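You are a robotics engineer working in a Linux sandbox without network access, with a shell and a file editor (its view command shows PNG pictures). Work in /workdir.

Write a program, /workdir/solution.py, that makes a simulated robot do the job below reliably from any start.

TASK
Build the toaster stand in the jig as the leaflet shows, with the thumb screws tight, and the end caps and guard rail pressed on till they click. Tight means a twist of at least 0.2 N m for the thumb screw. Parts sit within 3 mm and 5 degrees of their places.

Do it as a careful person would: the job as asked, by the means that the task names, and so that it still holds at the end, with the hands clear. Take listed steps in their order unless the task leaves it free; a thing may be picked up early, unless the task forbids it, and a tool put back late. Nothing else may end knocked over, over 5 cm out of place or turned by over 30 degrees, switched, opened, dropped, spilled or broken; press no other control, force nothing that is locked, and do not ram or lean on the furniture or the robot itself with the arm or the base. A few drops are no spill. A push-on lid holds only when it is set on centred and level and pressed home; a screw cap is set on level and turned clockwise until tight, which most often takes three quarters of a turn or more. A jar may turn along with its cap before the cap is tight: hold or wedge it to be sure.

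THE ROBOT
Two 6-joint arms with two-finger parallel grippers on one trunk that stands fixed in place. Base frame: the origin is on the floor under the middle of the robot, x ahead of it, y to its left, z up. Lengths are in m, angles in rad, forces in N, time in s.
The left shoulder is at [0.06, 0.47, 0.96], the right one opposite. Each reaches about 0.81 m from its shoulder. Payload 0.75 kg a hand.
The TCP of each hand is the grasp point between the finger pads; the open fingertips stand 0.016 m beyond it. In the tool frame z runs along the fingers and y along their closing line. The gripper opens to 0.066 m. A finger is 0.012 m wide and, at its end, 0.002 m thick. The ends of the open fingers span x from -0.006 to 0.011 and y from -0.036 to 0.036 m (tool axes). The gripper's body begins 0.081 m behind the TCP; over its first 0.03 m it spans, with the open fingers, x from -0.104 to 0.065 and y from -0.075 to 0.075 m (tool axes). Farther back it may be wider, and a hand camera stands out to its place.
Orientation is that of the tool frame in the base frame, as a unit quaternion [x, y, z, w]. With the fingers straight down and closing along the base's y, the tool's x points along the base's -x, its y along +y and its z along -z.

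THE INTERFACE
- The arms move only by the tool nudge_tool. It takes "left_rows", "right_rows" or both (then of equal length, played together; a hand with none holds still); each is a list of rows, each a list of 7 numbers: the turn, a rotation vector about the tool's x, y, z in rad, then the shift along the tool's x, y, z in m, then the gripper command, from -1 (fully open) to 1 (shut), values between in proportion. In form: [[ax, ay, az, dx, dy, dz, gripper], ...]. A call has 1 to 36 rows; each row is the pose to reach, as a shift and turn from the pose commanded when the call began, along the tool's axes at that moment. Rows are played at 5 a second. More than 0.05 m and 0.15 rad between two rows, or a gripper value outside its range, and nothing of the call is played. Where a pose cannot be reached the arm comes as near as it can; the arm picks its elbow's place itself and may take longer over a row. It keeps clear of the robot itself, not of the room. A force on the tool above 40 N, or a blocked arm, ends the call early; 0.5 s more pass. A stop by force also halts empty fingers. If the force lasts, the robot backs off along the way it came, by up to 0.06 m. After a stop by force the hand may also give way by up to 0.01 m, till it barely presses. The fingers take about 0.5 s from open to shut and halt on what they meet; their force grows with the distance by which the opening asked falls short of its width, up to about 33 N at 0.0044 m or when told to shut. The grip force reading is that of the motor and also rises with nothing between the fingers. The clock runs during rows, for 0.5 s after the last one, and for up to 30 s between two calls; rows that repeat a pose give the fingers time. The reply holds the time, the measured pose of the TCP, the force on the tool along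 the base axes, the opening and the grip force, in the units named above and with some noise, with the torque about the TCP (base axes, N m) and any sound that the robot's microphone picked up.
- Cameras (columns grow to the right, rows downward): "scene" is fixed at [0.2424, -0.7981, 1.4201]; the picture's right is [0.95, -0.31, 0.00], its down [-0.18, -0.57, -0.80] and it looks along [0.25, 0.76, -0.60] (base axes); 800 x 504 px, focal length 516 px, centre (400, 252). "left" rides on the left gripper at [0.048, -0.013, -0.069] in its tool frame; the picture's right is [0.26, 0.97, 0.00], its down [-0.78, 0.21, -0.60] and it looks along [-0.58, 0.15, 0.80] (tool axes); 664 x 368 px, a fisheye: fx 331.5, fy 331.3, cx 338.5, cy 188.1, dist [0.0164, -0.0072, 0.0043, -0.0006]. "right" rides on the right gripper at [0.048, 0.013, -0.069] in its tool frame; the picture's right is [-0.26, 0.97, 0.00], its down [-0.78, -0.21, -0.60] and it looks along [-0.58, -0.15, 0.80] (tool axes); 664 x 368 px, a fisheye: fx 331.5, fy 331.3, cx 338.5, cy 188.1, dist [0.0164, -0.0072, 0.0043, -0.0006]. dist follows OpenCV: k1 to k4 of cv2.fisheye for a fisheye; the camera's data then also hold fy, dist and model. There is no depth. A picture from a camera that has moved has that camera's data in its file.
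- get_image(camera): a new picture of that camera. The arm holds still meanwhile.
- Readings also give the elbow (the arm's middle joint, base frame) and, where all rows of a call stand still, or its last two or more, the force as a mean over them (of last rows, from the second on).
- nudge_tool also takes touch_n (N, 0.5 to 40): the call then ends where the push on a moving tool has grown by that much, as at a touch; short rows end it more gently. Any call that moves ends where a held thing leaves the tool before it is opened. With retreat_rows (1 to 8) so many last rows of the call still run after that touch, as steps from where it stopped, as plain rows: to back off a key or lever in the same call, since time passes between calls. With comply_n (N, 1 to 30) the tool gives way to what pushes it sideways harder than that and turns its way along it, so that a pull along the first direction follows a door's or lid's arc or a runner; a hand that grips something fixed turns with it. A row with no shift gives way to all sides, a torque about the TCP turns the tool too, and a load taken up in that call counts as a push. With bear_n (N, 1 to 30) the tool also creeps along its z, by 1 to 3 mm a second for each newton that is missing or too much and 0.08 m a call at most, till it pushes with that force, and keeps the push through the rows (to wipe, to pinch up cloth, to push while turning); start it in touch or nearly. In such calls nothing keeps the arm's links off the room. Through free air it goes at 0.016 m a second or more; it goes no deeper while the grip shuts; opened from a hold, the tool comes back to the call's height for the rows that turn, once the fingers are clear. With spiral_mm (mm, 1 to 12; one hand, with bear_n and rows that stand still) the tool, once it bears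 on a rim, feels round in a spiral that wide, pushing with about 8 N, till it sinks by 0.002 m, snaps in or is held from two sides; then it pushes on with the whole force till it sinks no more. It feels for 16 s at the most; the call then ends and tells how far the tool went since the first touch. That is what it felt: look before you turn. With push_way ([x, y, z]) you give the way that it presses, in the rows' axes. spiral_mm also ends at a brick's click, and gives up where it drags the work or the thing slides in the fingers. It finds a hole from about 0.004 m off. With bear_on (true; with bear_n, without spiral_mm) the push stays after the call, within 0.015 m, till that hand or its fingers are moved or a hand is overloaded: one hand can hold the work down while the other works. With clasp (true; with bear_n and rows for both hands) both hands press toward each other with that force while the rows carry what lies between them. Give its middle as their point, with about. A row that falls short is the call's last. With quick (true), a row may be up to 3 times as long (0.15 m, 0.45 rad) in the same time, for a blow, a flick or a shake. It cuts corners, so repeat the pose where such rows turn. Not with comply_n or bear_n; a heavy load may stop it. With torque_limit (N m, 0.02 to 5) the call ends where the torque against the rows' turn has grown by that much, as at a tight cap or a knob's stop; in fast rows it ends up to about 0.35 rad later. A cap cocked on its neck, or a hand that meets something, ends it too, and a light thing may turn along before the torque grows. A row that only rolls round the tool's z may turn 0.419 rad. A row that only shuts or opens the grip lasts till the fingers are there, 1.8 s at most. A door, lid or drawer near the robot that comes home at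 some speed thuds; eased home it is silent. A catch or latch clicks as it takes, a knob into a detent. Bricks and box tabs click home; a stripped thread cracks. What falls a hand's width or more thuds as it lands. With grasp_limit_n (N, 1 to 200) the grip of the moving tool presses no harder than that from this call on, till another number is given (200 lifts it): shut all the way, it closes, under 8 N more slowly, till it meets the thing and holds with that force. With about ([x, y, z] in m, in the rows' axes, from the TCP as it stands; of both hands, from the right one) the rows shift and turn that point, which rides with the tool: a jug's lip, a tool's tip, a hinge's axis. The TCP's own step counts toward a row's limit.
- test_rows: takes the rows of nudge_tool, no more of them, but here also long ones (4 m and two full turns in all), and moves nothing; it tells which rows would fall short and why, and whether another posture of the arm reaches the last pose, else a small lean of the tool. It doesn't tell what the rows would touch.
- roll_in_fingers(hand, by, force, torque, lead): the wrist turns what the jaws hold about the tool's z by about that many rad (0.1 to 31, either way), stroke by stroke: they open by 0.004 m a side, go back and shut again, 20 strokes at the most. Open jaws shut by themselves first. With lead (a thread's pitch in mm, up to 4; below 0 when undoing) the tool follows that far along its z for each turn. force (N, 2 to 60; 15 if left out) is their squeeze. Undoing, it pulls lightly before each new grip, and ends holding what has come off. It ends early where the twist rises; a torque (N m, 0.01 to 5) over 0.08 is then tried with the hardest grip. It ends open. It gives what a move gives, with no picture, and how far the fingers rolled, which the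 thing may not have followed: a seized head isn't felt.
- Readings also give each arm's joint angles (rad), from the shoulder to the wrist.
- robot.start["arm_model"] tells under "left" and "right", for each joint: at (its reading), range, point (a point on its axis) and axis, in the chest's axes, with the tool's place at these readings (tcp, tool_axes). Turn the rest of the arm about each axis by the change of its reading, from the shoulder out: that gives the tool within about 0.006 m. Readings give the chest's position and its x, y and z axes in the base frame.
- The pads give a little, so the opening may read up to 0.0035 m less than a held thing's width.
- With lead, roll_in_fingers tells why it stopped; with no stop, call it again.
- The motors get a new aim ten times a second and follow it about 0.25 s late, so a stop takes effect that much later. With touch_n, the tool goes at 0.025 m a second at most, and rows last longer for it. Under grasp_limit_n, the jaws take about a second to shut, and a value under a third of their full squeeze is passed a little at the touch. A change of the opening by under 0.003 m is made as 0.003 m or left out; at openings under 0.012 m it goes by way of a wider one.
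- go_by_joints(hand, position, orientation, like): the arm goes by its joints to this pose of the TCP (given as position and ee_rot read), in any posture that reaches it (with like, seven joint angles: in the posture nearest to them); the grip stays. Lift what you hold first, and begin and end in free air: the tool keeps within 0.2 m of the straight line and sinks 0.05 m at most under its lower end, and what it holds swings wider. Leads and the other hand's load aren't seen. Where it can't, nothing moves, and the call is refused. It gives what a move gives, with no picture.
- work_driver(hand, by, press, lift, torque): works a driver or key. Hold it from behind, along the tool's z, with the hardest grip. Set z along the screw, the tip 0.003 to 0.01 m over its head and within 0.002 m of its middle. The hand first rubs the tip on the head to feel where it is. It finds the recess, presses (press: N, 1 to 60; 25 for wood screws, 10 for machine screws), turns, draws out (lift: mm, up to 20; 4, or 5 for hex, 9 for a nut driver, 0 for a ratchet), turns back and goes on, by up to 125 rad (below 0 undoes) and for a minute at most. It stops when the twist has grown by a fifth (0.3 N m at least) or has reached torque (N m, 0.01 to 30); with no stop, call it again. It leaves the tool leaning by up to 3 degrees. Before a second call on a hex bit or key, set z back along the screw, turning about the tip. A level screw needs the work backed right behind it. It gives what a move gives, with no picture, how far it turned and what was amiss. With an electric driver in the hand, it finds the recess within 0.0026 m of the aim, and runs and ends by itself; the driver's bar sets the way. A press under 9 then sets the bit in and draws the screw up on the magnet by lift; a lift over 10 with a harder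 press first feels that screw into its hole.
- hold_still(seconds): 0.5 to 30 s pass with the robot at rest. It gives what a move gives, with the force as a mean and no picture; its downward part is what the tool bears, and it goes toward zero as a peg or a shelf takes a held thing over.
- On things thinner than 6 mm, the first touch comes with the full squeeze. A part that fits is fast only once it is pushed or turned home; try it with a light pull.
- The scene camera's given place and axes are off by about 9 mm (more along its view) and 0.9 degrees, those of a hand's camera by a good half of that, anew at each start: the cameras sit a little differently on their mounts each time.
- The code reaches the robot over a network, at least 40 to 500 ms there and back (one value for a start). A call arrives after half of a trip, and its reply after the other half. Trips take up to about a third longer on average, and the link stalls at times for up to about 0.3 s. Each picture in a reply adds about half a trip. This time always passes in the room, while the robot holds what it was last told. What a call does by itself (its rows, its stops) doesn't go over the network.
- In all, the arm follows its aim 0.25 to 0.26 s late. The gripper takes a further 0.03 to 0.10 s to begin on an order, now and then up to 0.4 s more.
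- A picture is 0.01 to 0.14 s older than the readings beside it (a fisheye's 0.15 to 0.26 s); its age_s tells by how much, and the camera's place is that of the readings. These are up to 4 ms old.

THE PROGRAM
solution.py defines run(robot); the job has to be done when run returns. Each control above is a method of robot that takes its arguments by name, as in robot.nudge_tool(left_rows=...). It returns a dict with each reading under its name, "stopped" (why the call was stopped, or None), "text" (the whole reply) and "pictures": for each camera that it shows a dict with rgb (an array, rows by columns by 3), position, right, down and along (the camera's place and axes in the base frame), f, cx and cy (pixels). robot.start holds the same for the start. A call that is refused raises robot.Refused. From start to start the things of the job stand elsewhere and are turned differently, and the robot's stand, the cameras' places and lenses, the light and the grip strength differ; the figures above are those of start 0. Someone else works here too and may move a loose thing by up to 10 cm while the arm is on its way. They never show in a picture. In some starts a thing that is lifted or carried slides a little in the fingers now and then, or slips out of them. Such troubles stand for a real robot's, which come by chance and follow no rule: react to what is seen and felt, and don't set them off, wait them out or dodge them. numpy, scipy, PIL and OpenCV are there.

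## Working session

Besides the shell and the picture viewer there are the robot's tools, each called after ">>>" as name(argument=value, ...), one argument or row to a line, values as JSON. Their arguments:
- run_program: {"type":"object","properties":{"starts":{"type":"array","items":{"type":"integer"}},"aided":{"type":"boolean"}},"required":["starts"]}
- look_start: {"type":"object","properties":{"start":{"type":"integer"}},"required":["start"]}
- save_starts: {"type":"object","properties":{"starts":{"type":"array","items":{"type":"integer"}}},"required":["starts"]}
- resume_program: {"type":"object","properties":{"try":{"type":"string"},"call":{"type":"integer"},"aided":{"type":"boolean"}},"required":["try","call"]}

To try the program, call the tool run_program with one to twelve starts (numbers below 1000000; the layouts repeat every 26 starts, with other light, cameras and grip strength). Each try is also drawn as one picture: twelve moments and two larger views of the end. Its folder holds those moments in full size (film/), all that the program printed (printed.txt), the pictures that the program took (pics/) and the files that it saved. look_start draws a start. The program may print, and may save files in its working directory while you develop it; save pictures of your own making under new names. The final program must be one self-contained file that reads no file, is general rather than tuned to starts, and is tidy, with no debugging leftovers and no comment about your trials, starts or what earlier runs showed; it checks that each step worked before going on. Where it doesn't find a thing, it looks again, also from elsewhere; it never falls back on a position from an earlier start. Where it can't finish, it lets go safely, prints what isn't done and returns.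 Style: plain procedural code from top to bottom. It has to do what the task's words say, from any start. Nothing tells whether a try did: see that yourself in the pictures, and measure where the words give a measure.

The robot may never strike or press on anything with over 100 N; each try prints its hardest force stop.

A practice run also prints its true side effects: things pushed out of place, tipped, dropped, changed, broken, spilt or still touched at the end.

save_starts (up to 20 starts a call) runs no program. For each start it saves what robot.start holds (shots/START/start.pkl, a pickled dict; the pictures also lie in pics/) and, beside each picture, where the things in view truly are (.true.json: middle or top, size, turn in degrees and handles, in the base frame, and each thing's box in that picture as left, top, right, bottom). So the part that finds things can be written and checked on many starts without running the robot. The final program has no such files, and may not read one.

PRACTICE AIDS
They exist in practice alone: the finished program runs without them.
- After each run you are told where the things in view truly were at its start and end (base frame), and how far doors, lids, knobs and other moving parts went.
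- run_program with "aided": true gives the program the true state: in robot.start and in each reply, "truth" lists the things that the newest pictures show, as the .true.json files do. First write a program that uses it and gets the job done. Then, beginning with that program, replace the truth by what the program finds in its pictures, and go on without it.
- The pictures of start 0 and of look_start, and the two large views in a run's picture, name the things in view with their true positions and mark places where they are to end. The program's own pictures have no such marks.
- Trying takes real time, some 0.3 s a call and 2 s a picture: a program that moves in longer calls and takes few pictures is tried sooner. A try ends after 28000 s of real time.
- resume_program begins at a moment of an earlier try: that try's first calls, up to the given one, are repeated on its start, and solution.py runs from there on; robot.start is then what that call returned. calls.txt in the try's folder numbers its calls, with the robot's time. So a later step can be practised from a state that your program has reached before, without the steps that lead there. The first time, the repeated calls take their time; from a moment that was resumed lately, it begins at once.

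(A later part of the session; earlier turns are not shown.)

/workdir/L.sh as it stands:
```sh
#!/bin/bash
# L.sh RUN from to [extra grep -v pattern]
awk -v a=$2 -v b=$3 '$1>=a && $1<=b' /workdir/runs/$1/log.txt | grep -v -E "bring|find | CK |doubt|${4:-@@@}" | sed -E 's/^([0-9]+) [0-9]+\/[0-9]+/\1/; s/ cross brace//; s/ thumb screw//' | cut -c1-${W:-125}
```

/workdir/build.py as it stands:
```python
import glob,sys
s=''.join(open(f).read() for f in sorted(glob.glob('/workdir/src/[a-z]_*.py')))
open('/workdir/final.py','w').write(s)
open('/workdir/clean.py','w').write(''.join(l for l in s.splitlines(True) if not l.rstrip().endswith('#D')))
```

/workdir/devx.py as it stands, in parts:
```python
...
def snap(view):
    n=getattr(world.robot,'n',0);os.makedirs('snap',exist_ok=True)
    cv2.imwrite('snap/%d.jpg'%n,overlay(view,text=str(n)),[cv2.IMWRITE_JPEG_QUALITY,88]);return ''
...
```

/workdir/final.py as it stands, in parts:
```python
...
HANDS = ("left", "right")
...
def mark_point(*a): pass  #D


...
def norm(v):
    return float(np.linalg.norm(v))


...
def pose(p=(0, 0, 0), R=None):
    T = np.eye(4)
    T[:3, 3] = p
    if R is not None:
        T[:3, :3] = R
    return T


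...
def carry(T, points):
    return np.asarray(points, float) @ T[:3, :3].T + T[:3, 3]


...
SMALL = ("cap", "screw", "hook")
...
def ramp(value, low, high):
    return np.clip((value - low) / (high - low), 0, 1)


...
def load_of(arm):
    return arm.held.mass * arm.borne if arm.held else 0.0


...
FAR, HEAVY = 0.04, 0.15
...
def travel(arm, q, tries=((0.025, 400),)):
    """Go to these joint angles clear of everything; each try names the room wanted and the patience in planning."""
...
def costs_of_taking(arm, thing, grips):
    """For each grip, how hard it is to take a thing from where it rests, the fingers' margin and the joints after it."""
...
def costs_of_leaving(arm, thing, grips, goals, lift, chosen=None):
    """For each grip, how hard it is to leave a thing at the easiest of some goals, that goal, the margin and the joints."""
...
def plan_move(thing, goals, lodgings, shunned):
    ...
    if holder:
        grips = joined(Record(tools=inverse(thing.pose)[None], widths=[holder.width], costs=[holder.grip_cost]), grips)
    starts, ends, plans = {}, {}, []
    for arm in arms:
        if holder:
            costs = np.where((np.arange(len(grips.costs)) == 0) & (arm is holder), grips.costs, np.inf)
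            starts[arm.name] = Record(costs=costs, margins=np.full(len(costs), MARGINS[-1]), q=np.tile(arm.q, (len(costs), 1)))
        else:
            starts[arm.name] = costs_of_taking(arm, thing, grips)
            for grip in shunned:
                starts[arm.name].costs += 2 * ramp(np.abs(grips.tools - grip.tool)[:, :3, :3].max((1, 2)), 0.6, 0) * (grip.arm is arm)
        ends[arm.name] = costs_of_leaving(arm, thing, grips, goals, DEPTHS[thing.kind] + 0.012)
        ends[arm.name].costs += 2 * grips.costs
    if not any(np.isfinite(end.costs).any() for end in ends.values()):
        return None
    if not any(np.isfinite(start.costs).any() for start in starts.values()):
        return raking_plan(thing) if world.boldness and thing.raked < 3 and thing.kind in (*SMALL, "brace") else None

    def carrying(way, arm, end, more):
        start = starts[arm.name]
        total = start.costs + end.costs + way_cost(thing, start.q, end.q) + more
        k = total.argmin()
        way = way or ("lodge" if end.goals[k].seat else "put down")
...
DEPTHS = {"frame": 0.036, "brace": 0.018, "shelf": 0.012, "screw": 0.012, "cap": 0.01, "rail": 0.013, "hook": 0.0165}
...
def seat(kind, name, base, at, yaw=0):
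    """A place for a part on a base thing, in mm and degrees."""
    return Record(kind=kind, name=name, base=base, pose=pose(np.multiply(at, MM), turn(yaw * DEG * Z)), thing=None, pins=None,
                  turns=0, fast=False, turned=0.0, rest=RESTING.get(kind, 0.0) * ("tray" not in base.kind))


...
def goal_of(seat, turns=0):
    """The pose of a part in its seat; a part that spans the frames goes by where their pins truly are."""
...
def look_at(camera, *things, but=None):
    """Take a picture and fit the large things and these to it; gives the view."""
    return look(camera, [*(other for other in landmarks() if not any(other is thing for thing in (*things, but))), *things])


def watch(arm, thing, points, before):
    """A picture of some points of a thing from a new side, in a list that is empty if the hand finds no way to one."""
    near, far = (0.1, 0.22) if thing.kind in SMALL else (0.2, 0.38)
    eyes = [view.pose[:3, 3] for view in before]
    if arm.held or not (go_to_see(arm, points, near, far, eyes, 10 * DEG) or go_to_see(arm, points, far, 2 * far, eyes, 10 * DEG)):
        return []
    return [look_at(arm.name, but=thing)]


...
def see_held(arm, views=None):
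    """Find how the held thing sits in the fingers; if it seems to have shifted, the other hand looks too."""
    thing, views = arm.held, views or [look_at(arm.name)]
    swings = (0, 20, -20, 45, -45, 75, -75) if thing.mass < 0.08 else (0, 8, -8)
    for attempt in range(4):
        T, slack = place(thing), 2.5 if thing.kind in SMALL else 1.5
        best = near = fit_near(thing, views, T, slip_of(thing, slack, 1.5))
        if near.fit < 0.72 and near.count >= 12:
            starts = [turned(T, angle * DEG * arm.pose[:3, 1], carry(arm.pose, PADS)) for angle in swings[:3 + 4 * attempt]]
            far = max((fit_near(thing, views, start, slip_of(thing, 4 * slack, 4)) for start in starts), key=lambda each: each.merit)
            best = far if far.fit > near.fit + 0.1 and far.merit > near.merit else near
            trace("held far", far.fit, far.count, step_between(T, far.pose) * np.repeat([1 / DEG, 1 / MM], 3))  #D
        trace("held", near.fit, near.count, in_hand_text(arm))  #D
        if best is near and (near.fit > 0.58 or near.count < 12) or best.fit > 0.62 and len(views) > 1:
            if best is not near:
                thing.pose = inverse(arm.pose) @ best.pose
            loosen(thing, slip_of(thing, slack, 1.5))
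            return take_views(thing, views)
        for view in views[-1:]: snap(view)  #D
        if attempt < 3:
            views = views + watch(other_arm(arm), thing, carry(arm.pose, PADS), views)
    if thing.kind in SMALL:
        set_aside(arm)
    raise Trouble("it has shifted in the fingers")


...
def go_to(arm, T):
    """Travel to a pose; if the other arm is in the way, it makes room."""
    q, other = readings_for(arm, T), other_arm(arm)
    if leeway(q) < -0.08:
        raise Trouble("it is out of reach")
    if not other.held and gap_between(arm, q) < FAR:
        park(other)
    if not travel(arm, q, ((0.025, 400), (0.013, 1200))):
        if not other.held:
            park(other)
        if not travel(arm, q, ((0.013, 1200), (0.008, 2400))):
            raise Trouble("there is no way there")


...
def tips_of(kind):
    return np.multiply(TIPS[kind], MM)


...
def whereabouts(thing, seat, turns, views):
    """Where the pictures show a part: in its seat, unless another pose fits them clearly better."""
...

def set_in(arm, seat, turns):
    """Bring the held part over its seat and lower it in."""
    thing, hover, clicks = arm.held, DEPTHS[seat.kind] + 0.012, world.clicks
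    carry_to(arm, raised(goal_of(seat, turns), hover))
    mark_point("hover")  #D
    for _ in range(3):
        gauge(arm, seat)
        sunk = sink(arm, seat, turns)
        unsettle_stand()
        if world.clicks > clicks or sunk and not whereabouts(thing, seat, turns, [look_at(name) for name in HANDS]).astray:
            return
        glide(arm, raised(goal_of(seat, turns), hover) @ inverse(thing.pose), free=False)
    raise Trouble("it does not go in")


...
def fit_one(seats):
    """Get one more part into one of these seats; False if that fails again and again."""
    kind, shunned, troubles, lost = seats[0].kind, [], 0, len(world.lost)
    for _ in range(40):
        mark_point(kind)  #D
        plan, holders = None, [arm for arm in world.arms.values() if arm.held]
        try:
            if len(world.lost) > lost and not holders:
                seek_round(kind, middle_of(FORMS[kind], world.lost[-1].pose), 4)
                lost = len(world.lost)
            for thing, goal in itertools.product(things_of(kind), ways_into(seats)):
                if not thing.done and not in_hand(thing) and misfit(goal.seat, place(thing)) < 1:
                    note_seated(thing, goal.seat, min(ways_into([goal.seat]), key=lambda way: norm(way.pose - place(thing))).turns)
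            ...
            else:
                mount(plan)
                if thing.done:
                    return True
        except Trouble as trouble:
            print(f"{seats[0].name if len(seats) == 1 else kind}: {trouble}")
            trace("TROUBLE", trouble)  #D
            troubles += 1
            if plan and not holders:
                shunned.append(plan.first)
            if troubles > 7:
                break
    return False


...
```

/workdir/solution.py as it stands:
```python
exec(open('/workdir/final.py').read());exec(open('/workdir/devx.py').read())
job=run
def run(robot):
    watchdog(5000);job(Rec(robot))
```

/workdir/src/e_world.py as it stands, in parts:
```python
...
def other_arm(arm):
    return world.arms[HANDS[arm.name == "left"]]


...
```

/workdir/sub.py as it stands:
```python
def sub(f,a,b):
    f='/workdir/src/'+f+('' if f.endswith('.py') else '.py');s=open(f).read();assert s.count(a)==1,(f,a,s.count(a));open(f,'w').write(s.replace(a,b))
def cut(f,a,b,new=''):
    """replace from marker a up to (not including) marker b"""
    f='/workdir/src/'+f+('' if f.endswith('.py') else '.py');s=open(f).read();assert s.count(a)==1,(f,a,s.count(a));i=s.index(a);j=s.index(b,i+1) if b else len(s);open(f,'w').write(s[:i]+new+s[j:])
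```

```bash
cd /workdir && python - <<'EOF'
exec(open('sub.py').read())
sub('l_hands','''    if not travel(arm, q, ((0.025, 400), (0.013, 1200))):
''','''    wide = ((0.036, 800), (0.029, 2000)) if load_of(arm) > HEAVY else ()
    if not travel(arm, q, (*wide, (0.025, 400), (0.019, 1200), (0.013, 1200))):
''')
sub('l_hands','''    swings = (0, 20, -20, 45, -45, 75, -75) if thing.mass < 0.08 else (0, 8, -8)
''','''    swings = (0, 20, -20, 45, -45, 75, -75) if thing.mass < 0.08 else (0, 10, -10, 22, -22, 34, -34, 46, -46, 60, -60)
''')
sub('l_hands','''def watch(arm, thing, points, before):
    """A picture of some points of a thing from a new side, in a list that is empty if the hand finds no way to one."""
    near, far = (0.1, 0.22) if thing.kind in SMALL else (0.2, 0.38)
''','''def watch(arm, thing, points, before, close=False):
    """A picture of some points of a thing from a new side, in a list that is empty if the hand finds no way to one."""
    near, far = (0.1, 0.22) if close or thing.kind in SMALL else (0.2, 0.38)
''')
sub('l_hands','''def set_in(arm, seat, turns):''','''def has_gone_astray(arm, seat, turns):
    """Whether the held part is seen beside its seat; at a long one the other hand looks at the far end."""
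    thing, views = arm.held, [look_at(name) for name in HANDS]
    if seat.kind in ("brace", "rail"):
        far_end = max(carry(goal_of(seat), tips_of(seat.kind)), key=lambda tip: norm(tip - arm.pose[:3, 3]))
        views += watch(other_arm(arm), thing, far_end + np.outer((0, 0.03), Z), [], close=True)
        snap(views[-1])  #D
    return whereabouts(thing, seat, turns, views).astray


def set_in(arm, seat, turns):''')
sub('l_hands','''sunk and not whereabouts(thing, seat, turns, [look_at(name) for name in HANDS]).astray:''','''sunk and not has_gone_astray(arm, seat, turns):''')
sub('j_grasp','''            starts[arm.name] = costs_of_taking(arm, thing, grips)
            for grip in shunned:
                starts[arm.name].costs += 2 * ramp(np.abs(grips.tools - grip.tool)[:, :3, :3].max((1, 2)), 0.6, 0) * (grip.arm is arm)
        ends[arm.name] = costs_of_leaving(arm, thing, grips, goals, DEPTHS[thing.kind] + 0.012)
        ends[arm.name].costs += 2 * grips.costs
''','''            starts[arm.name] = costs_of_taking(arm, thing, grips)
        ends[arm.name] = costs_of_leaving(arm, thing, grips, goals, DEPTHS[thing.kind] + 0.012)
        ends[arm.name].costs += 2 * grips.costs
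        for grip in shunned:
            if grip.arm is arm and arm is not holder:
                (ends if holder else starts)[arm.name].costs += 2 * ramp(abs(grips.tools - grip.tool).max((1, 2)), 0.6, 0)
''')
sub('z_job','''            if plan and not holders:
                shunned.append(plan.first)
            if troubles > 7:''','''            if plan and (not holders or plan.way == "hand over"):
                shunned.append(plan.last if holders else plan.first)
            if troubles > 13:''')
sub('z_job','''    for _ in range(40):
        mark_point(kind)''','''    for _ in range(60):
        mark_point(kind)''')
EOF
python build.py; grep -n "mass\b" src/e_world.py | head -4; grep -n "MASS" src/*.py | head -3; sed -i 's/watchdog(5000)/watchdog(9000)/' solution.py; rm -rf runs/0[0-2]*/snap runs/034*/pics; df -h /workdir | tail -1; du -sh runs/034_start89/*
```

```text
26:    thing = Record(kind=kind, form=FORMS[kind], pose=T, parent=None, mass=MASSES.get(kind, 0.02), done=False, lodged=False,
src/e_world.py:8:MASSES = {"frame": 0.3, "brace": 0.1, "shelf": 0.5, "rail": 0.05}
src/e_world.py:26:    thing = Record(kind=kind, form=FORMS[kind], pose=T, parent=None, mass=MASSES.get(kind, 0.02), done=False, lodged=False,
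/dev/vda        252G  3.5G   78G   5% /
274M	runs/034_start89/calls.pkl
36K	runs/034_start89/calls.txt
39M	runs/034_start89/ck
3.3M	runs/034_start89/film
1.6M	runs/034_start89/film.png
48K	runs/034_start89/log.txt
4.0K	runs/034_start89/printed.txt
16M	runs/034_start89/snap
4.0K	runs/034_start89/solution.py
```

>>> run_program(
  starts=[94,96,97,98,99,100,101,102,103,90,95,111],
)

```text
start 94: the program ran to its end; ended at 2931 s after 1295 calls; force stops 0; side effects: none; picture: runs/035_start94/film.png
truly, at the start (base frame, m): assembly jig middle [0.603, -0.24, 0.764], turned -90.0 degrees; side frame middle [0.518, -0.61, 0.851], turned 90.0 degrees; side frame middle [0.518, -0.675, 0.851], turned 90.0 degrees; cross brace middle [0.443, -0.477, 0.764], turned 1.0 degrees; cross brace middle [0.518, -0.512, 0.764], turned 0.0 degrees; cross brace middle [0.518, -0.556, 0.764], turned 0.0 degrees; steel shelf middle [0.523, 0.072, 0.77], turned 0.0 degrees; utensil hook middle [0.333, -0.129, 0.752], turned 11.0 degrees; utensil hook middle [0.401, -0.353, 0.754], turned 63.0 degrees; utensil hook middle [0.457, -0.244, 0.768], turned 0.0 degrees; utensil hook middle [0.447, -0.428, 0.745], turned 169.0 degrees; utensil hook middle [0.406, -0.284, 0.754], turned 11.0 degrees; guard rail middle [0.523, 0.215, 0.781], turned 0.0 degrees; thumb screw middle [0.361, -0.087, 0.77], turned -90.0 degrees; end cap middle [0.361, -0.272, 0.758], turned -90.0 degrees; thumb screw middle [0.404, -0.081, 0.758], turned -130.0 degrees
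truly, at the end (base frame, m): assembly jig middle [0.603, -0.24, 0.764], turned -90.0 degrees; side frame middle [0.603, -0.109, 0.854], turned -90.0 degrees; side frame middle [0.603, -0.37, 0.854], turned 90.0 degrees; cross brace middle [0.543, -0.24, 0.809], turned 90.0 degrees; cross brace middle [0.603, -0.24, 0.809], turned 90.0 degrees; cross brace middle [0.663, -0.24, 0.809], turned -90.0 degrees; steel shelf middle [0.597, -0.24, 0.931], turned -90.0 degrees; utensil hook middle [0.491, -0.341, 0.926], turned -89.0 degrees; utensil hook middle [0.491, -0.29, 0.925], turned -90.0 degrees; utensil hook middle [0.457, -0.244, 0.768], turned 0.0 degrees; utensil hook middle [0.483, -0.426, 0.745], turned 170.0 degrees; utensil hook middle [0.539, -0.319, 0.938], turned 169.0 degrees; guard rail middle [0.682, -0.24, 0.958], turned -90.0 degrees; thumb screw middle [0.558, -0.38, 0.933], turned -174.0 degrees; end cap middle [0.705, -0.38, 0.956], turned 0.0 degrees; thumb screw middle [0.558, -0.1, 0.933], turned 140.0 degrees
shelf: there is no way there
shelf: there is no way there
shelf: there is no way there
shelf: there is no way there
shelf: there is no way there
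shelf: there is no way there
shelf: there is no way there
shelf: there is no way there
shelf: there is no way there
shelf: there is no way there
hook: it cannot be set in as it is held
hook: it cannot be set in as it is held
hook: it cannot be set in as it is held
hook: it cannot be set in as it is held
hook: it is not where it was
hook: it is not where it was
Not done: hook 3, hook 4, hook 5

start 96: the program ran to its end; ended at 2750 s after 1230 calls; force stops 1, the hardest at 40 N; side effects: none; picture: runs/035_start96/film.png
truly, at the start (base frame, m): assembly jig middle [0.553, -0.04, 0.764], turned -90.0 degrees; side frame middle [0.468, -0.41, 0.851], turned 90.0 degrees; side frame middle [0.468, -0.475, 0.851], turned 90.0 degrees; cross brace middle [0.446, -0.275, 0.764], turned 2.0 degrees; cross brace middle [0.468, -0.312, 0.764], turned 0.0 degrees; cross brace middle [0.5, -0.366, 0.764], turned -178.0 degrees; steel shelf middle [0.487, 0.265, 0.77], turned -3.0 degrees; utensil hook middle [0.33, 0.142, 0.762], turned -162.0 degrees; utensil hook middle [0.351, 0.049, 0.754], turned 7.0 degrees; utensil hook middle [0.353, -0.087, 0.754], turned 48.0 degrees; utensil hook middle [0.347, -0.176, 0.754], turned 82.0 degrees; utensil hook middle [0.369, -0.041, 0.784], turned -174.0 degrees; guard rail middle [0.496, 0.408, 0.781], turned -3.0 degrees; thumb screw middle [0.296, 0.126, 0.757], turned 134.0 degrees; end cap middle [0.305, -0.069, 0.758], turned -93.0 degrees; thumb screw middle [0.313, 0.07, 0.77], turned -93.0 degrees
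truly, at the end (base frame, m): assembly jig middle [0.553, -0.04, 0.764], turned -90.0 degrees; side frame middle [0.554, 0.09, 0.854], turned -90.0 degrees; side frame middle [0.553, -0.17, 0.854], turned 90.0 degrees; cross brace middle [0.614, -0.04, 0.809], turned -90.0 degrees; cross brace middle [0.553, -0.04, 0.809], turned 90.0 degrees; cross brace middle [0.493, -0.04, 0.809], turned -90.0 degrees; steel shelf middle [0.548, -0.04, 0.931], turned -90.0 degrees; utensil hook middle [0.312, 0.146, 0.749], turned -92.0 degrees; utensil hook middle [0.351, 0.048, 0.754], turned 7.0 degrees; utensil hook middle [0.355, -0.093, 0.754], turned 50.0 degrees; utensil hook middle [0.348, -0.177, 0.754], turned 82.0 degrees; utensil hook middle [0.339, -0.017, 0.754], turned 75.0 degrees; guard rail middle [0.735, -0.04, 0.767], turned -82.0 degrees; thumb screw middle [0.508, -0.179, 0.933], turned 93.0 degrees; end cap middle [0.45, -0.179, 0.956], turned -89.0 degrees; thumb screw middle [0.509, 0.1, 0.933], turned 126.0 degrees
back right thumb screw: it is not in its seat
back left thumb screw: it is not where it was
guard rail: it is not in its seat
guard rail: it is not in its seat
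Not done: guard rail, hook step

start 97: the program ran to its end; ended at 649 s after 269 calls; force stops 0; side effects: none; picture: runs/035_start97/film.png
truly, at the start (base frame, m): assembly jig middle [0.653, -0.14, 0.764], turned -90.0 degrees; side frame middle [0.565, -0.501, 0.851], turned 90.0 degrees; side frame middle [0.565, -0.566, 0.851], turned 90.0 degrees; cross brace middle [0.567, -0.359, 0.764], turned 0.0 degrees; cross brace middle [0.566, -0.403, 0.764], turned 0.0 degrees; cross brace middle [0.566, -0.447, 0.764], turned 0.0 degrees; steel shelf middle [0.573, 0.172, 0.77], turned 0.0 degrees; utensil hook middle [0.47, -0.03, 0.784], turned -90.0 degrees; utensil hook middle [0.469, -0.08, 0.784], turned -90.0 degrees; utensil hook middle [0.469, -0.13, 0.784], turned -90.0 degrees; utensil hook middle [0.446, -0.171, 0.754], turned 9.0 degrees; utensil hook middle [0.473, -0.31, 0.749], turned 73.0 degrees; guard rail middle [0.573, 0.315, 0.781], turned 0.0 degrees; thumb screw middle [0.413, 0.024, 0.77], turned -90.0 degrees; end cap middle [0.411, -0.161, 0.758], turned -90.0 degrees; thumb screw middle [0.488, 0.008, 0.758], turned 12.0 degrees
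truly, at the end (base frame, m): assembly jig middle [0.653, -0.14, 0.764], turned -90.0 degrees; side frame middle [0.654, -0.009, 0.854], turned -90.0 degrees; side frame middle [0.654, -0.27, 0.854], turned 90.0 degrees; cross brace middle [0.567, -0.359, 0.764], turned 0.0 degrees; cross brace middle [0.654, -0.139, 0.809], turned 90.0 degrees; cross brace middle [0.714, -0.14, 0.809], turned 90.0 degrees; steel shelf middle [0.535, 0.189, 0.77], turned -1.0 degrees; utensil hook middle [0.47, -0.03, 0.784], turned -90.0 degrees; utensil hook middle [0.469, -0.08, 0.784], turned -90.0 degrees; utensil hook middle [0.469, -0.13, 0.784], turned -90.0 degrees; utensil hook middle [0.446, -0.171, 0.754], turned 9.0 degrees; utensil hook middle [0.473, -0.31, 0.749], turned 73.0 degrees; guard rail middle [0.573, 0.315, 0.781], turned 0.0 degrees; thumb screw middle [0.413, 0.024, 0.77], turned -90.0 degrees; end cap middle [0.411, -0.161, 0.758], turned -90.0 degrees; thumb screw middle [0.488, 0.008, 0.758], turned 12.0 degrees
Not done: front cross brace, shelf step, screw step, cap step, rail step, hook step

start 98: the program ran to its end; ended at 3785 s after 1648 calls; force stops 1, the hardest at 40 N; side effects: none; picture: runs/035_start98/film.png
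truly, at the start (base frame, m): assembly jig middle [0.603, -0.19, 0.764], turned -90.0 degrees; side frame middle [0.518, -0.56, 0.851], turned 90.0 degrees; side frame middle [0.518, -0.625, 0.851], turned 90.0 degrees; cross brace middle [0.53, -0.43, 0.764], turned 179.0 degrees; cross brace middle [0.518, -0.462, 0.764], turned 0.0 degrees; cross brace middle [0.518, -0.506, 0.764], turned 0.0 degrees; steel shelf middle [0.523, 0.122, 0.77], turned 0.0 degrees; utensil hook middle [0.443, -0.04, 0.754], turned -148.0 degrees; utensil hook middle [0.396, -0.124, 0.754], turned 11.0 degrees; utensil hook middle [0.418, -0.19, 0.784], turned -90.0 degrees; utensil hook middle [0.448, -0.377, 0.745], turned 173.0 degrees; utensil hook middle [0.406, -0.309, 0.754], turned 14.0 degrees; guard rail middle [0.523, 0.265, 0.781], turned 0.0 degrees; thumb screw middle [0.361, -0.037, 0.77], turned -90.0 degrees; end cap middle [0.361, -0.222, 0.758], turned -90.0 degrees; thumb screw middle [0.361, -0.083, 0.77], turned -90.0 degrees
truly, at the end (base frame, m): assembly jig middle [0.588, -0.2, 0.764], turned -90.0 degrees; side frame middle [0.588, -0.07, 0.854], turned -90.0 degrees; side frame middle [0.588, -0.331, 0.854], turned 90.0 degrees; cross brace middle [0.589, -0.2, 0.809], turned -90.0 degrees; cross brace middle [0.529, -0.2, 0.809], turned 90.0 degrees; cross brace middle [0.649, -0.2, 0.809], turned 90.0 degrees; steel shelf middle [0.582, -0.201, 0.931], turned -90.0 degrees; utensil hook middle [0.476, -0.1, 0.925], turned -90.0 degrees; utensil hook middle [0.475, -0.3, 0.925], turned -91.0 degrees; utensil hook middle [0.476, -0.201, 0.925], turned -90.0 degrees; utensil hook middle [0.476, -0.25, 0.925], turned -91.0 degrees; utensil hook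 middle [0.497, -0.173, 0.945], turned 94.0 degrees; guard rail middle [0.666, -0.201, 0.958], turned -90.0 degrees; thumb screw middle [0.543, -0.34, 0.933], turned -166.0 degrees; end cap middle [0.485, -0.34, 0.956], turned 0.0 degrees; thumb screw middle [0.633, -0.06, 0.933], turned -159.0 degrees
hook: the fingers have missed it
hook: the fingers have missed it
hook: the fingers have missed it
hook: it cannot be set in as it is held
hook: it cannot be set in as it is held
hook: it is not where it was
hook: it is not where it was
hook 4: the fingers have missed it
The toaster stand is built.

start 99: the program ran to its end; ended at 3165 s after 1243 calls; force stops 0; side effects: none; picture: runs/035_start99/film.png
truly, at the start (base frame, m): assembly jig middle [0.553, -0.04, 0.764], turned -90.0 degrees; side frame middle [0.468, -0.41, 0.851], turned 90.0 degrees; side frame middle [0.468, -0.475, 0.851], turned 90.0 degrees; cross brace middle [0.468, -0.268, 0.764], turned 0.0 degrees; cross brace middle [0.468, -0.312, 0.764], turned 0.0 degrees; cross brace middle [0.468, -0.356, 0.764], turned 0.0 degrees; steel shelf middle [0.454, 0.269, 0.77], turned 0.0 degrees; utensil hook middle [0.368, -0.14, 0.785], turned -89.0 degrees; utensil hook middle [0.368, 0.01, 0.784], turned -90.0 degrees; utensil hook middle [0.368, -0.04, 0.784], turned -90.0 degrees; utensil hook middle [0.35, -0.098, 0.754], turned 86.0 degrees; utensil hook middle [0.346, -0.197, 0.754], turned 173.0 degrees; guard rail middle [0.456, 0.411, 0.781], turned 0.0 degrees; thumb screw middle [0.351, 0.097, 0.758], turned -107.0 degrees; end cap middle [0.311, -0.072, 0.758], turned -90.0 degrees; thumb screw middle [0.259, 0.071, 0.759], turned -154.0 degrees
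truly, at the end (base frame, m): assembly jig middle [0.553, -0.04, 0.764], turned -90.0 degrees; side frame middle [0.553, 0.09, 0.854], turned -90.0 degrees; side frame middle [0.553, -0.17, 0.854], turned 90.0 degrees; cross brace middle [0.553, -0.039, 0.809], turned -90.0 degrees; cross brace middle [0.614, -0.04, 0.809], turned -90.0 degrees; cross brace middle [0.494, -0.04, 0.809], turned -90.0 degrees; steel shelf middle [0.547, -0.04, 0.931], turned -90.0 degrees; utensil hook middle [0.442, -0.14, 0.925], turned -90.0 degrees; utensil hook middle [0.441, -0.041, 0.926], turned -88.0 degrees; utensil hook middle [0.441, -0.09, 0.925], turned -90.0 degrees; utensil hook middle [0.441, 0.06, 0.925], turned -90.0 degrees; utensil hook middle [0.441, 0.009, 0.925], turned -89.0 degrees; guard rail middle [0.632, -0.04, 0.958], turned -90.0 degrees; thumb screw middle [0.508, -0.18, 0.933], turned -7.0 degrees; end cap middle [0.655, 0.1, 0.956], turned -92.0 degrees; thumb screw middle [0.508, 0.1, 0.933], turned 18.0 degrees
front left thumb screw: the fingers have missed it
back left end cap: it has shifted in the fingers
The toaster stand is built.

start 100: the program ran to its end; ended at 2899 s after 1358 calls; force stops 21, the hardest at 40 N; side effects: none; picture: runs/035_start100/film.png
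truly, at the start (base frame, m): assembly jig middle [0.603, -0.14, 0.764], turned -90.0 degrees; side frame middle [0.512, -0.509, 0.851], turned 94.0 degrees; side frame middle [0.516, -0.573, 0.851], turned 94.0 degrees; cross brace middle [0.502, -0.367, 0.764], turned 4.0 degrees; cross brace middle [0.505, -0.411, 0.764], turned 4.0 degrees; cross brace middle [0.508, -0.454, 0.764], turned 4.0 degrees; steel shelf middle [0.522, 0.164, 0.77], turned 0.0 degrees; utensil hook middle [0.418, -0.04, 0.784], turned -90.0 degrees; utensil hook middle [0.418, -0.09, 0.784], turned -90.0 degrees; utensil hook middle [0.422, 0.003, 0.754], turned -104.0 degrees; utensil hook middle [0.396, -0.215, 0.754], turned 99.0 degrees; utensil hook middle [0.429, -0.314, 0.754], turned 90.0 degrees; guard rail middle [0.523, 0.307, 0.781], turned 0.0 degrees; thumb screw middle [0.342, 0.032, 0.757], turned 114.0 degrees; end cap middle [0.361, -0.172, 0.758], turned -90.0 degrees; thumb screw middle [0.361, -0.033, 0.77], turned -90.0 degrees
truly, at the end (base frame, m): assembly jig middle [0.6, -0.134, 0.764], turned -91.0 degrees; side frame middle [0.601, -0.004, 0.854], turned -91.0 degrees; side frame middle [0.599, -0.264, 0.854], turned 89.0 degrees; cross brace middle [0.66, -0.135, 0.809], turned 89.0 degrees; cross brace middle [0.6, -0.134, 0.809], turned -91.0 degrees; cross brace middle [0.54, -0.134, 0.809], turned 89.0 degrees; steel shelf middle [0.595, -0.134, 0.931], turned -91.0 degrees; utensil hook middle [0.489, -0.133, 0.925], turned -91.0 degrees; utensil hook middle [0.488, -0.183, 0.925], turned -91.0 degrees; utensil hook middle [0.489, -0.083, 0.925], turned -91.0 degrees; utensil hook middle [0.488, -0.233, 0.926], turned -91.0 degrees; utensil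 hook middle [0.489, -0.034, 0.925], turned -89.0 degrees; guard rail middle [0.679, -0.135, 0.958], turned -91.0 degrees; thumb screw middle [0.556, 0.006, 0.933], turned 119.0 degrees; end cap middle [0.496, -0.273, 0.956], turned 180.0 degrees; thumb screw middle [0.646, 0.005, 0.933], turned -40.0 degrees
front left thumb screw: it is not where it was
back left end cap: it has shifted in the fingers
The toaster stand is built.

start 101: the program ran to its end; ended at 2315 s after 999 calls; force stops 0; side effects: none; picture: runs/035_start101/film.png
truly, at the start (base frame, m): assembly jig middle [0.553, -0.04, 0.764], turned -90.0 degrees; side frame middle [0.47, -0.411, 0.851], turned 90.0 degrees; side frame middle [0.471, -0.476, 0.851], turned 90.0 degrees; cross brace middle [0.47, -0.268, 0.764], turned 0.0 degrees; cross brace middle [0.47, -0.312, 0.764], turned 0.0 degrees; cross brace middle [0.47, -0.356, 0.764], turned 0.0 degrees; steel shelf middle [0.473, 0.272, 0.77], turned 0.0 degrees; utensil hook middle [0.359, 0.127, 0.754], turned -27.0 degrees; utensil hook middle [0.417, -0.095, 0.768], turned -9.0 degrees; utensil hook middle [0.406, 0.111, 0.768], turned 160.0 degrees; utensil hook middle [0.369, -0.143, 0.754], turned -117.0 degrees; utensil hook middle [0.358, -0.017, 0.754], turned 172.0 degrees; guard rail middle [0.473, 0.415, 0.781], turned 0.0 degrees; thumb screw middle [0.282, 0.111, 0.755], turned -136.0 degrees; end cap middle [0.357, -0.052, 0.758], turned 115.0 degrees; thumb screw middle [0.341, 0.073, 0.758], turned 136.0 degrees
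truly, at the end (base frame, m): assembly jig middle [0.552, -0.04, 0.764], turned -90.0 degrees; side frame middle [0.551, 0.09, 0.854], turned -90.0 degrees; side frame middle [0.553, -0.169, 0.854], turned 90.0 degrees; cross brace middle [0.612, -0.04, 0.809], turned -90.0 degrees; cross brace middle [0.552, -0.04, 0.809], turned -90.0 degrees; cross brace middle [0.492, -0.039, 0.809], turned -90.0 degrees; steel shelf middle [0.546, -0.04, 0.931], turned -90.0 degrees; utensil hook middle [0.359, 0.127, 0.754], turned -27.0 degrees; utensil hook middle [0.417, -0.095, 0.768], turned -9.0 degrees; utensil hook middle [0.406, 0.111, 0.768], turned 160.0 degrees; utensil hook middle [0.369, -0.143, 0.754], turned -117.0 degrees; utensil hook middle [0.358, -0.017, 0.754], turned 172.0 degrees; guard rail middle [0.636, -0.029, 0.942], turned -88.0 degrees; thumb screw middle [0.506, 0.1, 0.933], turned 115.0 degrees; end cap middle [0.449, 0.1, 0.956], turned 180.0 degrees; thumb screw middle [0.508, -0.179, 0.933], turned -129.0 degrees
guard rail: it is not in its seat
guard rail: the fingers have missed it
Not done: guard rail, hook step

start 102: the program ran to its end; ended at 2910 s after 1297 calls; force stops 2, the hardest at 40 N; side effects: none; picture: runs/035_start102/film.png
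truly, at the start (base frame, m): assembly jig middle [0.603, -0.09, 0.764], turned -90.0 degrees; side frame middle [0.521, -0.459, 0.851], turned 90.0 degrees; side frame middle [0.521, -0.524, 0.851], turned 90.0 degrees; cross brace middle [0.522, -0.317, 0.764], turned 0.0 degrees; cross brace middle [0.522, -0.361, 0.764], turned 0.0 degrees; cross brace middle [0.521, -0.405, 0.764], turned 0.0 degrees; steel shelf middle [0.523, 0.222, 0.77], turned 0.0 degrees; utensil hook middle [0.396, 0.01, 0.754], turned -119.0 degrees; utensil hook middle [0.447, 0.076, 0.755], turned 0.0 degrees; utensil hook middle [0.418, -0.09, 0.784], turned -90.0 degrees; utensil hook middle [0.446, -0.248, 0.753], turned -33.0 degrees; utensil hook middle [0.415, -0.169, 0.754], turned -132.0 degrees; guard rail middle [0.523, 0.365, 0.781], turned 0.0 degrees; thumb screw middle [0.374, 0.106, 0.749], turned 94.0 degrees; end cap middle [0.361, -0.122, 0.758], turned -90.0 degrees; thumb screw middle [0.408, -0.057, 0.758], turned -122.0 degrees
truly, at the end (base frame, m): assembly jig middle [0.603, -0.09, 0.764], turned -90.0 degrees; side frame middle [0.603, -0.22, 0.854], turned 90.0 degrees; side frame middle [0.603, 0.04, 0.854], turned -90.0 degrees; cross brace middle [0.544, -0.09, 0.809], turned 90.0 degrees; cross brace middle [0.663, -0.09, 0.809], turned 90.0 degrees; cross brace middle [0.604, -0.09, 0.809], turned 90.0 degrees; steel shelf middle [0.597, -0.09, 0.931], turned -90.0 degrees; utensil hook middle [0.491, 0.011, 0.925], turned -91.0 degrees; utensil hook middle [0.491, -0.189, 0.925], turned -91.0 degrees; utensil hook middle [0.491, -0.14, 0.926], turned -90.0 degrees; utensil hook middle [0.491, -0.09, 0.925], turned -90.0 degrees; utensil hook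 middle [0.491, -0.04, 0.925], turned -90.0 degrees; guard rail middle [0.682, -0.09, 0.958], turned -90.0 degrees; thumb screw middle [0.558, -0.23, 0.933], turned 113.0 degrees; end cap middle [0.706, 0.05, 0.956], turned -2.0 degrees; thumb screw middle [0.558, 0.05, 0.933], turned -162.0 degrees
The toaster stand is built.

start 103: the program ran to its end; ended at 846 s after 366 calls; force stops 0; side effects: ts shelf on the floor; picture: runs/035_start103/film.png
truly, at the start (base frame, m): assembly jig middle [0.553, -0.04, 0.764], turned -90.0 degrees; side frame middle [0.441, -0.408, 0.851], turned 87.0 degrees; side frame middle [0.437, -0.473, 0.851], turned 87.0 degrees; cross brace middle [0.449, -0.266, 0.764], turned -3.0 degrees; cross brace middle [0.447, -0.31, 0.764], turned -3.0 degrees; cross brace middle [0.444, -0.354, 0.764], turned -3.0 degrees; steel shelf middle [0.473, 0.272, 0.77], turned 0.0 degrees; utensil hook middle [0.373, 0.117, 0.754], turned -101.0 degrees; utensil hook middle [0.368, 0.01, 0.784], turned -90.0 degrees; utensil hook middle [0.368, -0.04, 0.784], turned -90.0 degrees; utensil hook middle [0.368, -0.09, 0.784], turned -90.0 degrees; utensil hook middle [0.368, -0.14, 0.784], turned -90.0 degrees; guard rail middle [0.473, 0.415, 0.781], turned 0.0 degrees; thumb screw middle [0.311, 0.113, 0.77], turned -90.0 degrees; end cap middle [0.311, -0.072, 0.758], turned -90.0 degrees; thumb screw middle [0.311, 0.067, 0.77], turned -90.0 degrees
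truly, at the end (base frame, m): assembly jig middle [0.553, -0.04, 0.764], turned -90.0 degrees; side frame middle [0.553, 0.089, 0.854], turned -90.0 degrees; side frame middle [0.553, -0.17, 0.854], turned 90.0 degrees; cross brace middle [0.614, -0.04, 0.809], turned 90.0 degrees; cross brace middle [0.554, -0.04, 0.809], turned 90.0 degrees; cross brace middle [0.494, -0.04, 0.809], turned 90.0 degrees; steel shelf middle [0.355, -0.186, 0.034], turned 1.0 degrees; utensil hook middle [0.373, 0.117, 0.754], turned -101.0 degrees; utensil hook middle [0.369, 0.01, 0.784], turned -90.0 degrees; utensil hook middle [0.369, -0.04, 0.784], turned -90.0 degrees; utensil hook middle [0.369, -0.09, 0.784], turned -90.0 degrees; utensil hook middle [0.369, -0.14, 0.784], turned -90.0 degrees; guard rail middle [0.473, 0.415, 0.781], turned 0.0 degrees; thumb screw middle [0.312, 0.113, 0.77], turned -90.0 degrees; end cap middle [0.312, -0.072, 0.758], turned -90.0 degrees; thumb screw middle [0.312, 0.067, 0.77], turned -94.0 degrees
shelf: it has shifted in the fingers
shelf: it has slipped out of the fingers
Not done: shelf, screw step, cap step, rail step, hook step

start 90: the program ran to its end; ended at 3398 s after 1275 calls; force stops 4, the hardest at 40 N; side effects: ts brace1 is still touched; picture: runs/035_start90/film.png
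truly, at the start (base frame, m): assembly jig middle [0.653, -0.19, 0.764], turned -90.0 degrees; side frame middle [0.568, -0.56, 0.851], turned 90.0 degrees; side frame middle [0.568, -0.625, 0.851], turned 90.0 degrees; cross brace middle [0.568, -0.418, 0.764], turned 0.0 degrees; cross brace middle [0.568, -0.462, 0.764], turned 0.0 degrees; cross brace middle [0.568, -0.506, 0.764], turned 0.0 degrees; steel shelf middle [0.563, 0.112, 0.77], turned -1.0 degrees; utensil hook middle [0.519, -0.103, 0.768], turned -104.0 degrees; utensil hook middle [0.468, -0.14, 0.784], turned -90.0 degrees; utensil hook middle [0.445, -0.212, 0.754], turned 35.0 degrees; utensil hook middle [0.462, -0.355, 0.754], turned 119.0 degrees; utensil hook middle [0.52, -0.203, 0.768], turned -5.0 degrees; guard rail middle [0.564, 0.255, 0.781], turned -1.0 degrees; thumb screw middle [0.456, -0.053, 0.758], turned -43.0 degrees; end cap middle [0.411, -0.222, 0.758], turned -90.0 degrees; thumb screw middle [0.411, -0.083, 0.77], turned -90.0 degrees
truly, at the end (base frame, m): assembly jig middle [0.654, -0.19, 0.764], turned -90.0 degrees; side frame middle [0.654, -0.059, 0.854], turned -90.0 degrees; side frame middle [0.654, -0.32, 0.854], turned 90.0 degrees; cross brace middle [0.714, -0.19, 0.809], turned 90.0 degrees; cross brace middle [0.595, -0.191, 0.842], turned 90.0 degrees; cross brace middle [0.73, -0.198, 0.759], turned 74.0 degrees; steel shelf middle [0.524, 0.131, 0.77], turned -1.0 degrees; utensil hook middle [0.523, -0.1, 0.768], turned -96.0 degrees; utensil hook middle [0.443, -0.144, 0.784], turned -101.0 degrees; utensil hook middle [0.406, -0.211, 0.754], turned 23.0 degrees; utensil hook middle [0.396, -0.354, 0.754], turned 108.0 degrees; utensil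 hook middle [0.52, -0.203, 0.768], turned -5.0 degrees; guard rail middle [0.564, 0.255, 0.781], turned -1.0 degrees; thumb screw middle [0.457, -0.067, 0.758], turned -46.0 degrees; end cap middle [0.371, -0.213, 0.758], turned -101.0 degrees; thumb screw middle [0.399, -0.077, 0.77], turned -102.0 degrees
back cross brace: it is not in its seat
back cross brace: it is not in its seat
back cross brace: it does not go in
back cross brace: it does not go in
back cross brace: it cannot be set in as it is held
middle cross brace: it does not go in
middle cross brace: it cannot be set in as it is held
middle cross brace: it does not go in
middle cross brace: it cannot be set in as it is held
middle cross brace: it does not go in
middle cross brace: it cannot be set in as it is held
middle cross brace: it does not go in
middle cross brace: it does not go in
middle cross brace: it does not go in
middle cross brace: it cannot be set in as it is held
middle cross brace: it cannot be set in as it is held
middle cross brace: it does not go in
middle cross brace: it does not go in
middle cross brace: it does not go in
right hand: it is out of reach
Not done: middle cross brace, front cross brace, shelf step, screw step, cap step, rail step, hook step

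start 95: the program did not end by itself; ended at 683 s after 293 calls; force stops 0; side effects: ts shelf is still touched; picture: runs/035_start95/film.png
truly, at the start (base frame, m): assembly jig middle [0.603, -0.19, 0.764], turned -90.0 degrees; side frame middle [0.518, -0.56, 0.851], turned 90.0 degrees; side frame middle [0.518, -0.625, 0.851], turned 90.0 degrees; cross brace middle [0.518, -0.418, 0.764], turned 0.0 degrees; cross brace middle [0.518, -0.462, 0.764], turned 0.0 degrees; cross brace middle [0.518, -0.506, 0.764], turned 0.0 degrees; steel shelf middle [0.523, 0.122, 0.77], turned 0.0 degrees; utensil hook middle [0.372, -0.021, 0.76], turned -116.0 degrees; utensil hook middle [0.519, -0.367, 0.768], turned -88.0 degrees; utensil hook middle [0.421, -0.333, 0.754], turned -83.0 degrees; utensil hook middle [0.418, -0.24, 0.784], turned -91.0 degrees; utensil hook middle [0.419, -0.267, 0.765], turned -22.0 degrees; guard rail middle [0.523, 0.265, 0.781], turned 0.0 degrees; thumb screw middle [0.436, -0.001, 0.754], turned 107.0 degrees; end cap middle [0.361, -0.222, 0.758], turned -90.0 degrees; thumb screw middle [0.361, -0.083, 0.77], turned -90.0 degrees
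truly, at the end (base frame, m): assembly jig middle [0.603, -0.19, 0.764], turned -90.0 degrees; side frame middle [0.603, -0.059, 0.854], turned -90.0 degrees; side frame middle [0.603, -0.32, 0.854], turned 90.0 degrees; cross brace middle [0.544, -0.189, 0.809], turned -90.0 degrees; cross brace middle [0.664, -0.189, 0.809], turned 90.0 degrees; cross brace middle [0.604, -0.19, 0.809], turned 90.0 degrees; steel shelf middle [0.331, -0.006, 0.9], turned -47.0 degrees; utensil hook middle [0.372, -0.021, 0.76], turned -116.0 degrees; utensil hook middle [0.519, -0.367, 0.768], turned -88.0 degrees; utensil hook middle [0.421, -0.333, 0.754], turned -83.0 degrees; utensil hook middle [0.418, -0.24, 0.784], turned -91.0 degrees; utensil hook middle [0.419, -0.267, 0.765], turned -22.0 degrees; guard rail middle [0.523, 0.265, 0.781], turned 0.0 degrees; thumb screw middle [0.436, -0.001, 0.754], turned 107.0 degrees; end cap middle [0.361, -0.222, 0.758], turned -90.0 degrees; thumb screw middle [0.361, -0.083, 0.77], turned -90.0 degrees
shelf: there is no way there
shelf: there is no way there
shelf: there is no way there
shelf: there is no way there
shelf: there is no way there
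shelf: there is no way there
shelf: there is no way there
shelf: there is no way there
shelf: there is no way there
WATCHDOG 1079.0762763023376
Current thread 0x00007fc8859ff6c0 (most recent call first):
  File "<string>", line 86 in w

Thread 0x00007fc89d2a4780 (most recent call first):
  File "<string>", line 1179 in ball_gap
  File "<string>", line 1208 in arm_gap
  File "<string>", line 1277 in is_free
  File "<string>", line 1300 in route
  File "<string>", line 1456 in travel
  File "<string>", line 2386 in go_to
  File "<string>", line 2600 in carry_to
  File "<string>", line 2751 in set_in
  File "<string>", line 3063 in mount
  File "<string>", line 3131 in fit_one
  File "<string>", line 3215 in build
  File "<string>", line 3261 in run
  File "solution.py", line 4 in run
  File "<frozen runpy>", line 88 in _run_code
  File "<frozen runpy>", line 203 in _run_module_as_main

start 111: the program did not end by itself; ended at 642 s after 277 calls; force stops 1, the hardest at 40 N; side effects: ts shelf is still touched; picture: runs/035_start111/film.png
truly, at the start (base frame, m): assembly jig middle [0.553, -0.19, 0.764], turned -90.0 degrees; side frame middle [0.468, -0.56, 0.851], turned 90.0 degrees; side frame middle [0.468, -0.625, 0.851], turned 90.0 degrees; cross brace middle [0.546, -0.374, 0.747], turned 1.0 degrees; cross brace middle [0.468, -0.462, 0.764], turned 0.0 degrees; cross brace middle [0.468, -0.506, 0.764], turned 0.0 degrees; steel shelf middle [0.473, 0.122, 0.77], turned 0.0 degrees; utensil hook middle [0.363, -0.041, 0.754], turned 150.0 degrees; utensil hook middle [0.374, -0.145, 0.784], turned 37.0 degrees; utensil hook middle [0.368, -0.19, 0.784], turned -90.0 degrees; utensil hook middle [0.368, -0.24, 0.784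], turned -92.0 degrees; utensil hook middle [0.369, -0.27, 0.754], turned -102.0 degrees; guard rail middle [0.473, 0.265, 0.781], turned 0.0 degrees; thumb screw middle [0.311, -0.037, 0.77], turned -90.0 degrees; end cap middle [0.311, -0.222, 0.758], turned -90.0 degrees; thumb screw middle [0.311, -0.083, 0.77], turned -90.0 degrees
truly, at the end (base frame, m): assembly jig middle [0.553, -0.19, 0.764], turned -90.0 degrees; side frame middle [0.553, -0.061, 0.854], turned -90.0 degrees; side frame middle [0.553, -0.32, 0.854], turned 90.0 degrees; cross brace middle [0.494, -0.19, 0.809], turned -90.0 degrees; cross brace middle [0.614, -0.19, 0.809], turned 90.0 degrees; cross brace middle [0.554, -0.19, 0.809], turned 90.0 degrees; steel shelf middle [0.292, -0.04, 0.986], turned -40.0 degrees; utensil hook middle [0.363, -0.041, 0.754], turned 150.0 degrees; utensil hook middle [0.374, -0.145, 0.784], turned 37.0 degrees; utensil hook middle [0.368, -0.19, 0.784], turned -90.0 degrees; utensil hook middle [0.368, -0.24, 0.784], turned -92.0 degrees; utensil hook middle [0.369, -0.27, 0.754], turned -102.0 degrees; guard rail middle [0.473, 0.265, 0.781], turned 0.0 degrees; thumb screw middle [0.311, -0.037, 0.77], turned -90.0 degrees; end cap middle [0.311, -0.222, 0.758], turned -90.0 degrees; thumb screw middle [0.311, -0.083, 0.77], turned -90.0 degrees
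shelf: there is no way there
shelf: there is no way there
shelf: there is no way there
shelf: there is no way there
shelf: there is no way there
shelf: there is no way there
shelf: there is no way there
shelf: there is no way there
shelf: there is no way there
WATCHDOG 1035.2295899391174
Current thread 0x00007f90989ff6c0 (most recent call first):
  File "<string>", line 86 in w

Thread 0x00007f90b0357780 (most recent call first):
  File "<string>", line 1148 in gaps_to
  File "<string>", line 1171 in room_gap
  File "<string>", line 1206 in arm_gap
  File "<string>", line 1277 in is_free
  File "<string>", line 1289 in grow
  File "<string>", line 1304 in route
  File "<string>", line 1456 in travel
  File "<string>", line 2386 in go_to
  File "<string>", line 2600 in carry_to
  File "<string>", line 2751 in set_in
  File "<string>", line 3063 in mount
  File "<string>", line 3131 in fit_one
  File "<string>", line 3215 in build
  File "<string>", line 3261 in run
  File "solution.py", line 4 in run
  File "<frozen runpy>", line 88 in _run_code
  File "<frozen runpy>", line 203 in _run_module_as_main
```

```bash
cd /workdir
rm -rf runs/035*/pics; ./L.sh 035_start111 255 277 'view' | cut -c1-130| head -24; ./L.sh 035_start95 270 293 'view' | cut -c1-130 | head -14;  ./L.sh 035_start103 325 366 'view' | cut -c1-130
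```

```text
255 shut 14.8 of 14.6
258 lifted 14.8
259 held 0.84 328.0 [-0.0 0.0 0.0 0.0 0.0 0.0] op 14.8
259 PLAN shelf 6 hand over 10.71 l t66 az-68 m5 [-97   1  25] -> r t34 az18 m9 [-83 -35   9]  0
264 held 0.73 800.0 [0.1 -0.3 0.6 -0.4 -0.4 0.1] op 14.8
266 before shelf 6 (0.90 355) 
268 before shelf 6 (0.90 375) 
270 shut 15.5 of 18.0
274 follow up jig 5 0.58 0.57
274 held far 0.76 472.0 [6.7 -4.4 3.2 5.6 12.6 2.5]
274 held 0.59 327.0 [0.0 -0.0 0.0 -0.2 -0.0 -0.0] op 13.3
276 held far 0.74 893.0 [6.8 -4.3 3.3 5.7 13.1 3.3]
276 held 0.57 758.0 [0.0 -0.0 0.0 -0.1 -0.0 -0.2] op 13.3
276 PLAN shelf 6 direct 3.88 r t32 az18 m5 [-82 -35   7] -> r t81 az-0 m9 [-82 -35   7] shelf 0
276 no route
277 no route
277 TROUBLE there is no way there
277 PLAN shelf 6 direct 3.87 r t32 az17 m5 [-82 -35   7] -> r t81 az-0 m9 [-82 -35   7] shelf 0
277 no route
277 no route
277 TROUBLE there is no way there
277 PLAN shelf 6 direct 3.87 r t32 az17 m5 [-82 -35   7] -> r t81 az-0 m9 [-82 -35   7] shelf 0
277 no route
277 no route
271 shut 14.7 of 14.6
274 lifted 14.7
275 held 0.79 381.0 [0.0 -0.0 0.0 -0.0 0.0 -0.1] op 14.7
275 PLAN shelf 6 hand over 9.72 l t67 az-64 m5 [-97   0  25] -> r t37 az19 m9 [-83 -35   9]  0
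279 held 0.80 741.0 [-0.6 -1.1 0.3 -0.2 -0.3 0.6] op 14.7
281 before shelf 6 (0.78 532) 
284 before shelf 6 (0.79 492) 
286 shut 15.2 of 18.0
290 held far 0.80 289.0 [5.5 -5.5 2.2 8.7 9.5 3.2]
290 held 0.65 281.0 [0.0 -0.0 -0.0 -0.0 0.0 0.1] op 13.0
292 held far 0.79 639.0 [5.5 -5.7 2.1 9.4 9.6 3.8]
292 held 0.59 670.0 [0.0 -0.0 -0.0 -0.1 -0.0 0.1] op 13.0
292 PLAN shelf 6 direct 3.90 r t34 az19 m5 [-82 -33   7] -> r t81 az0 m9 [-82 -33   7] shelf 0
292 no route
```

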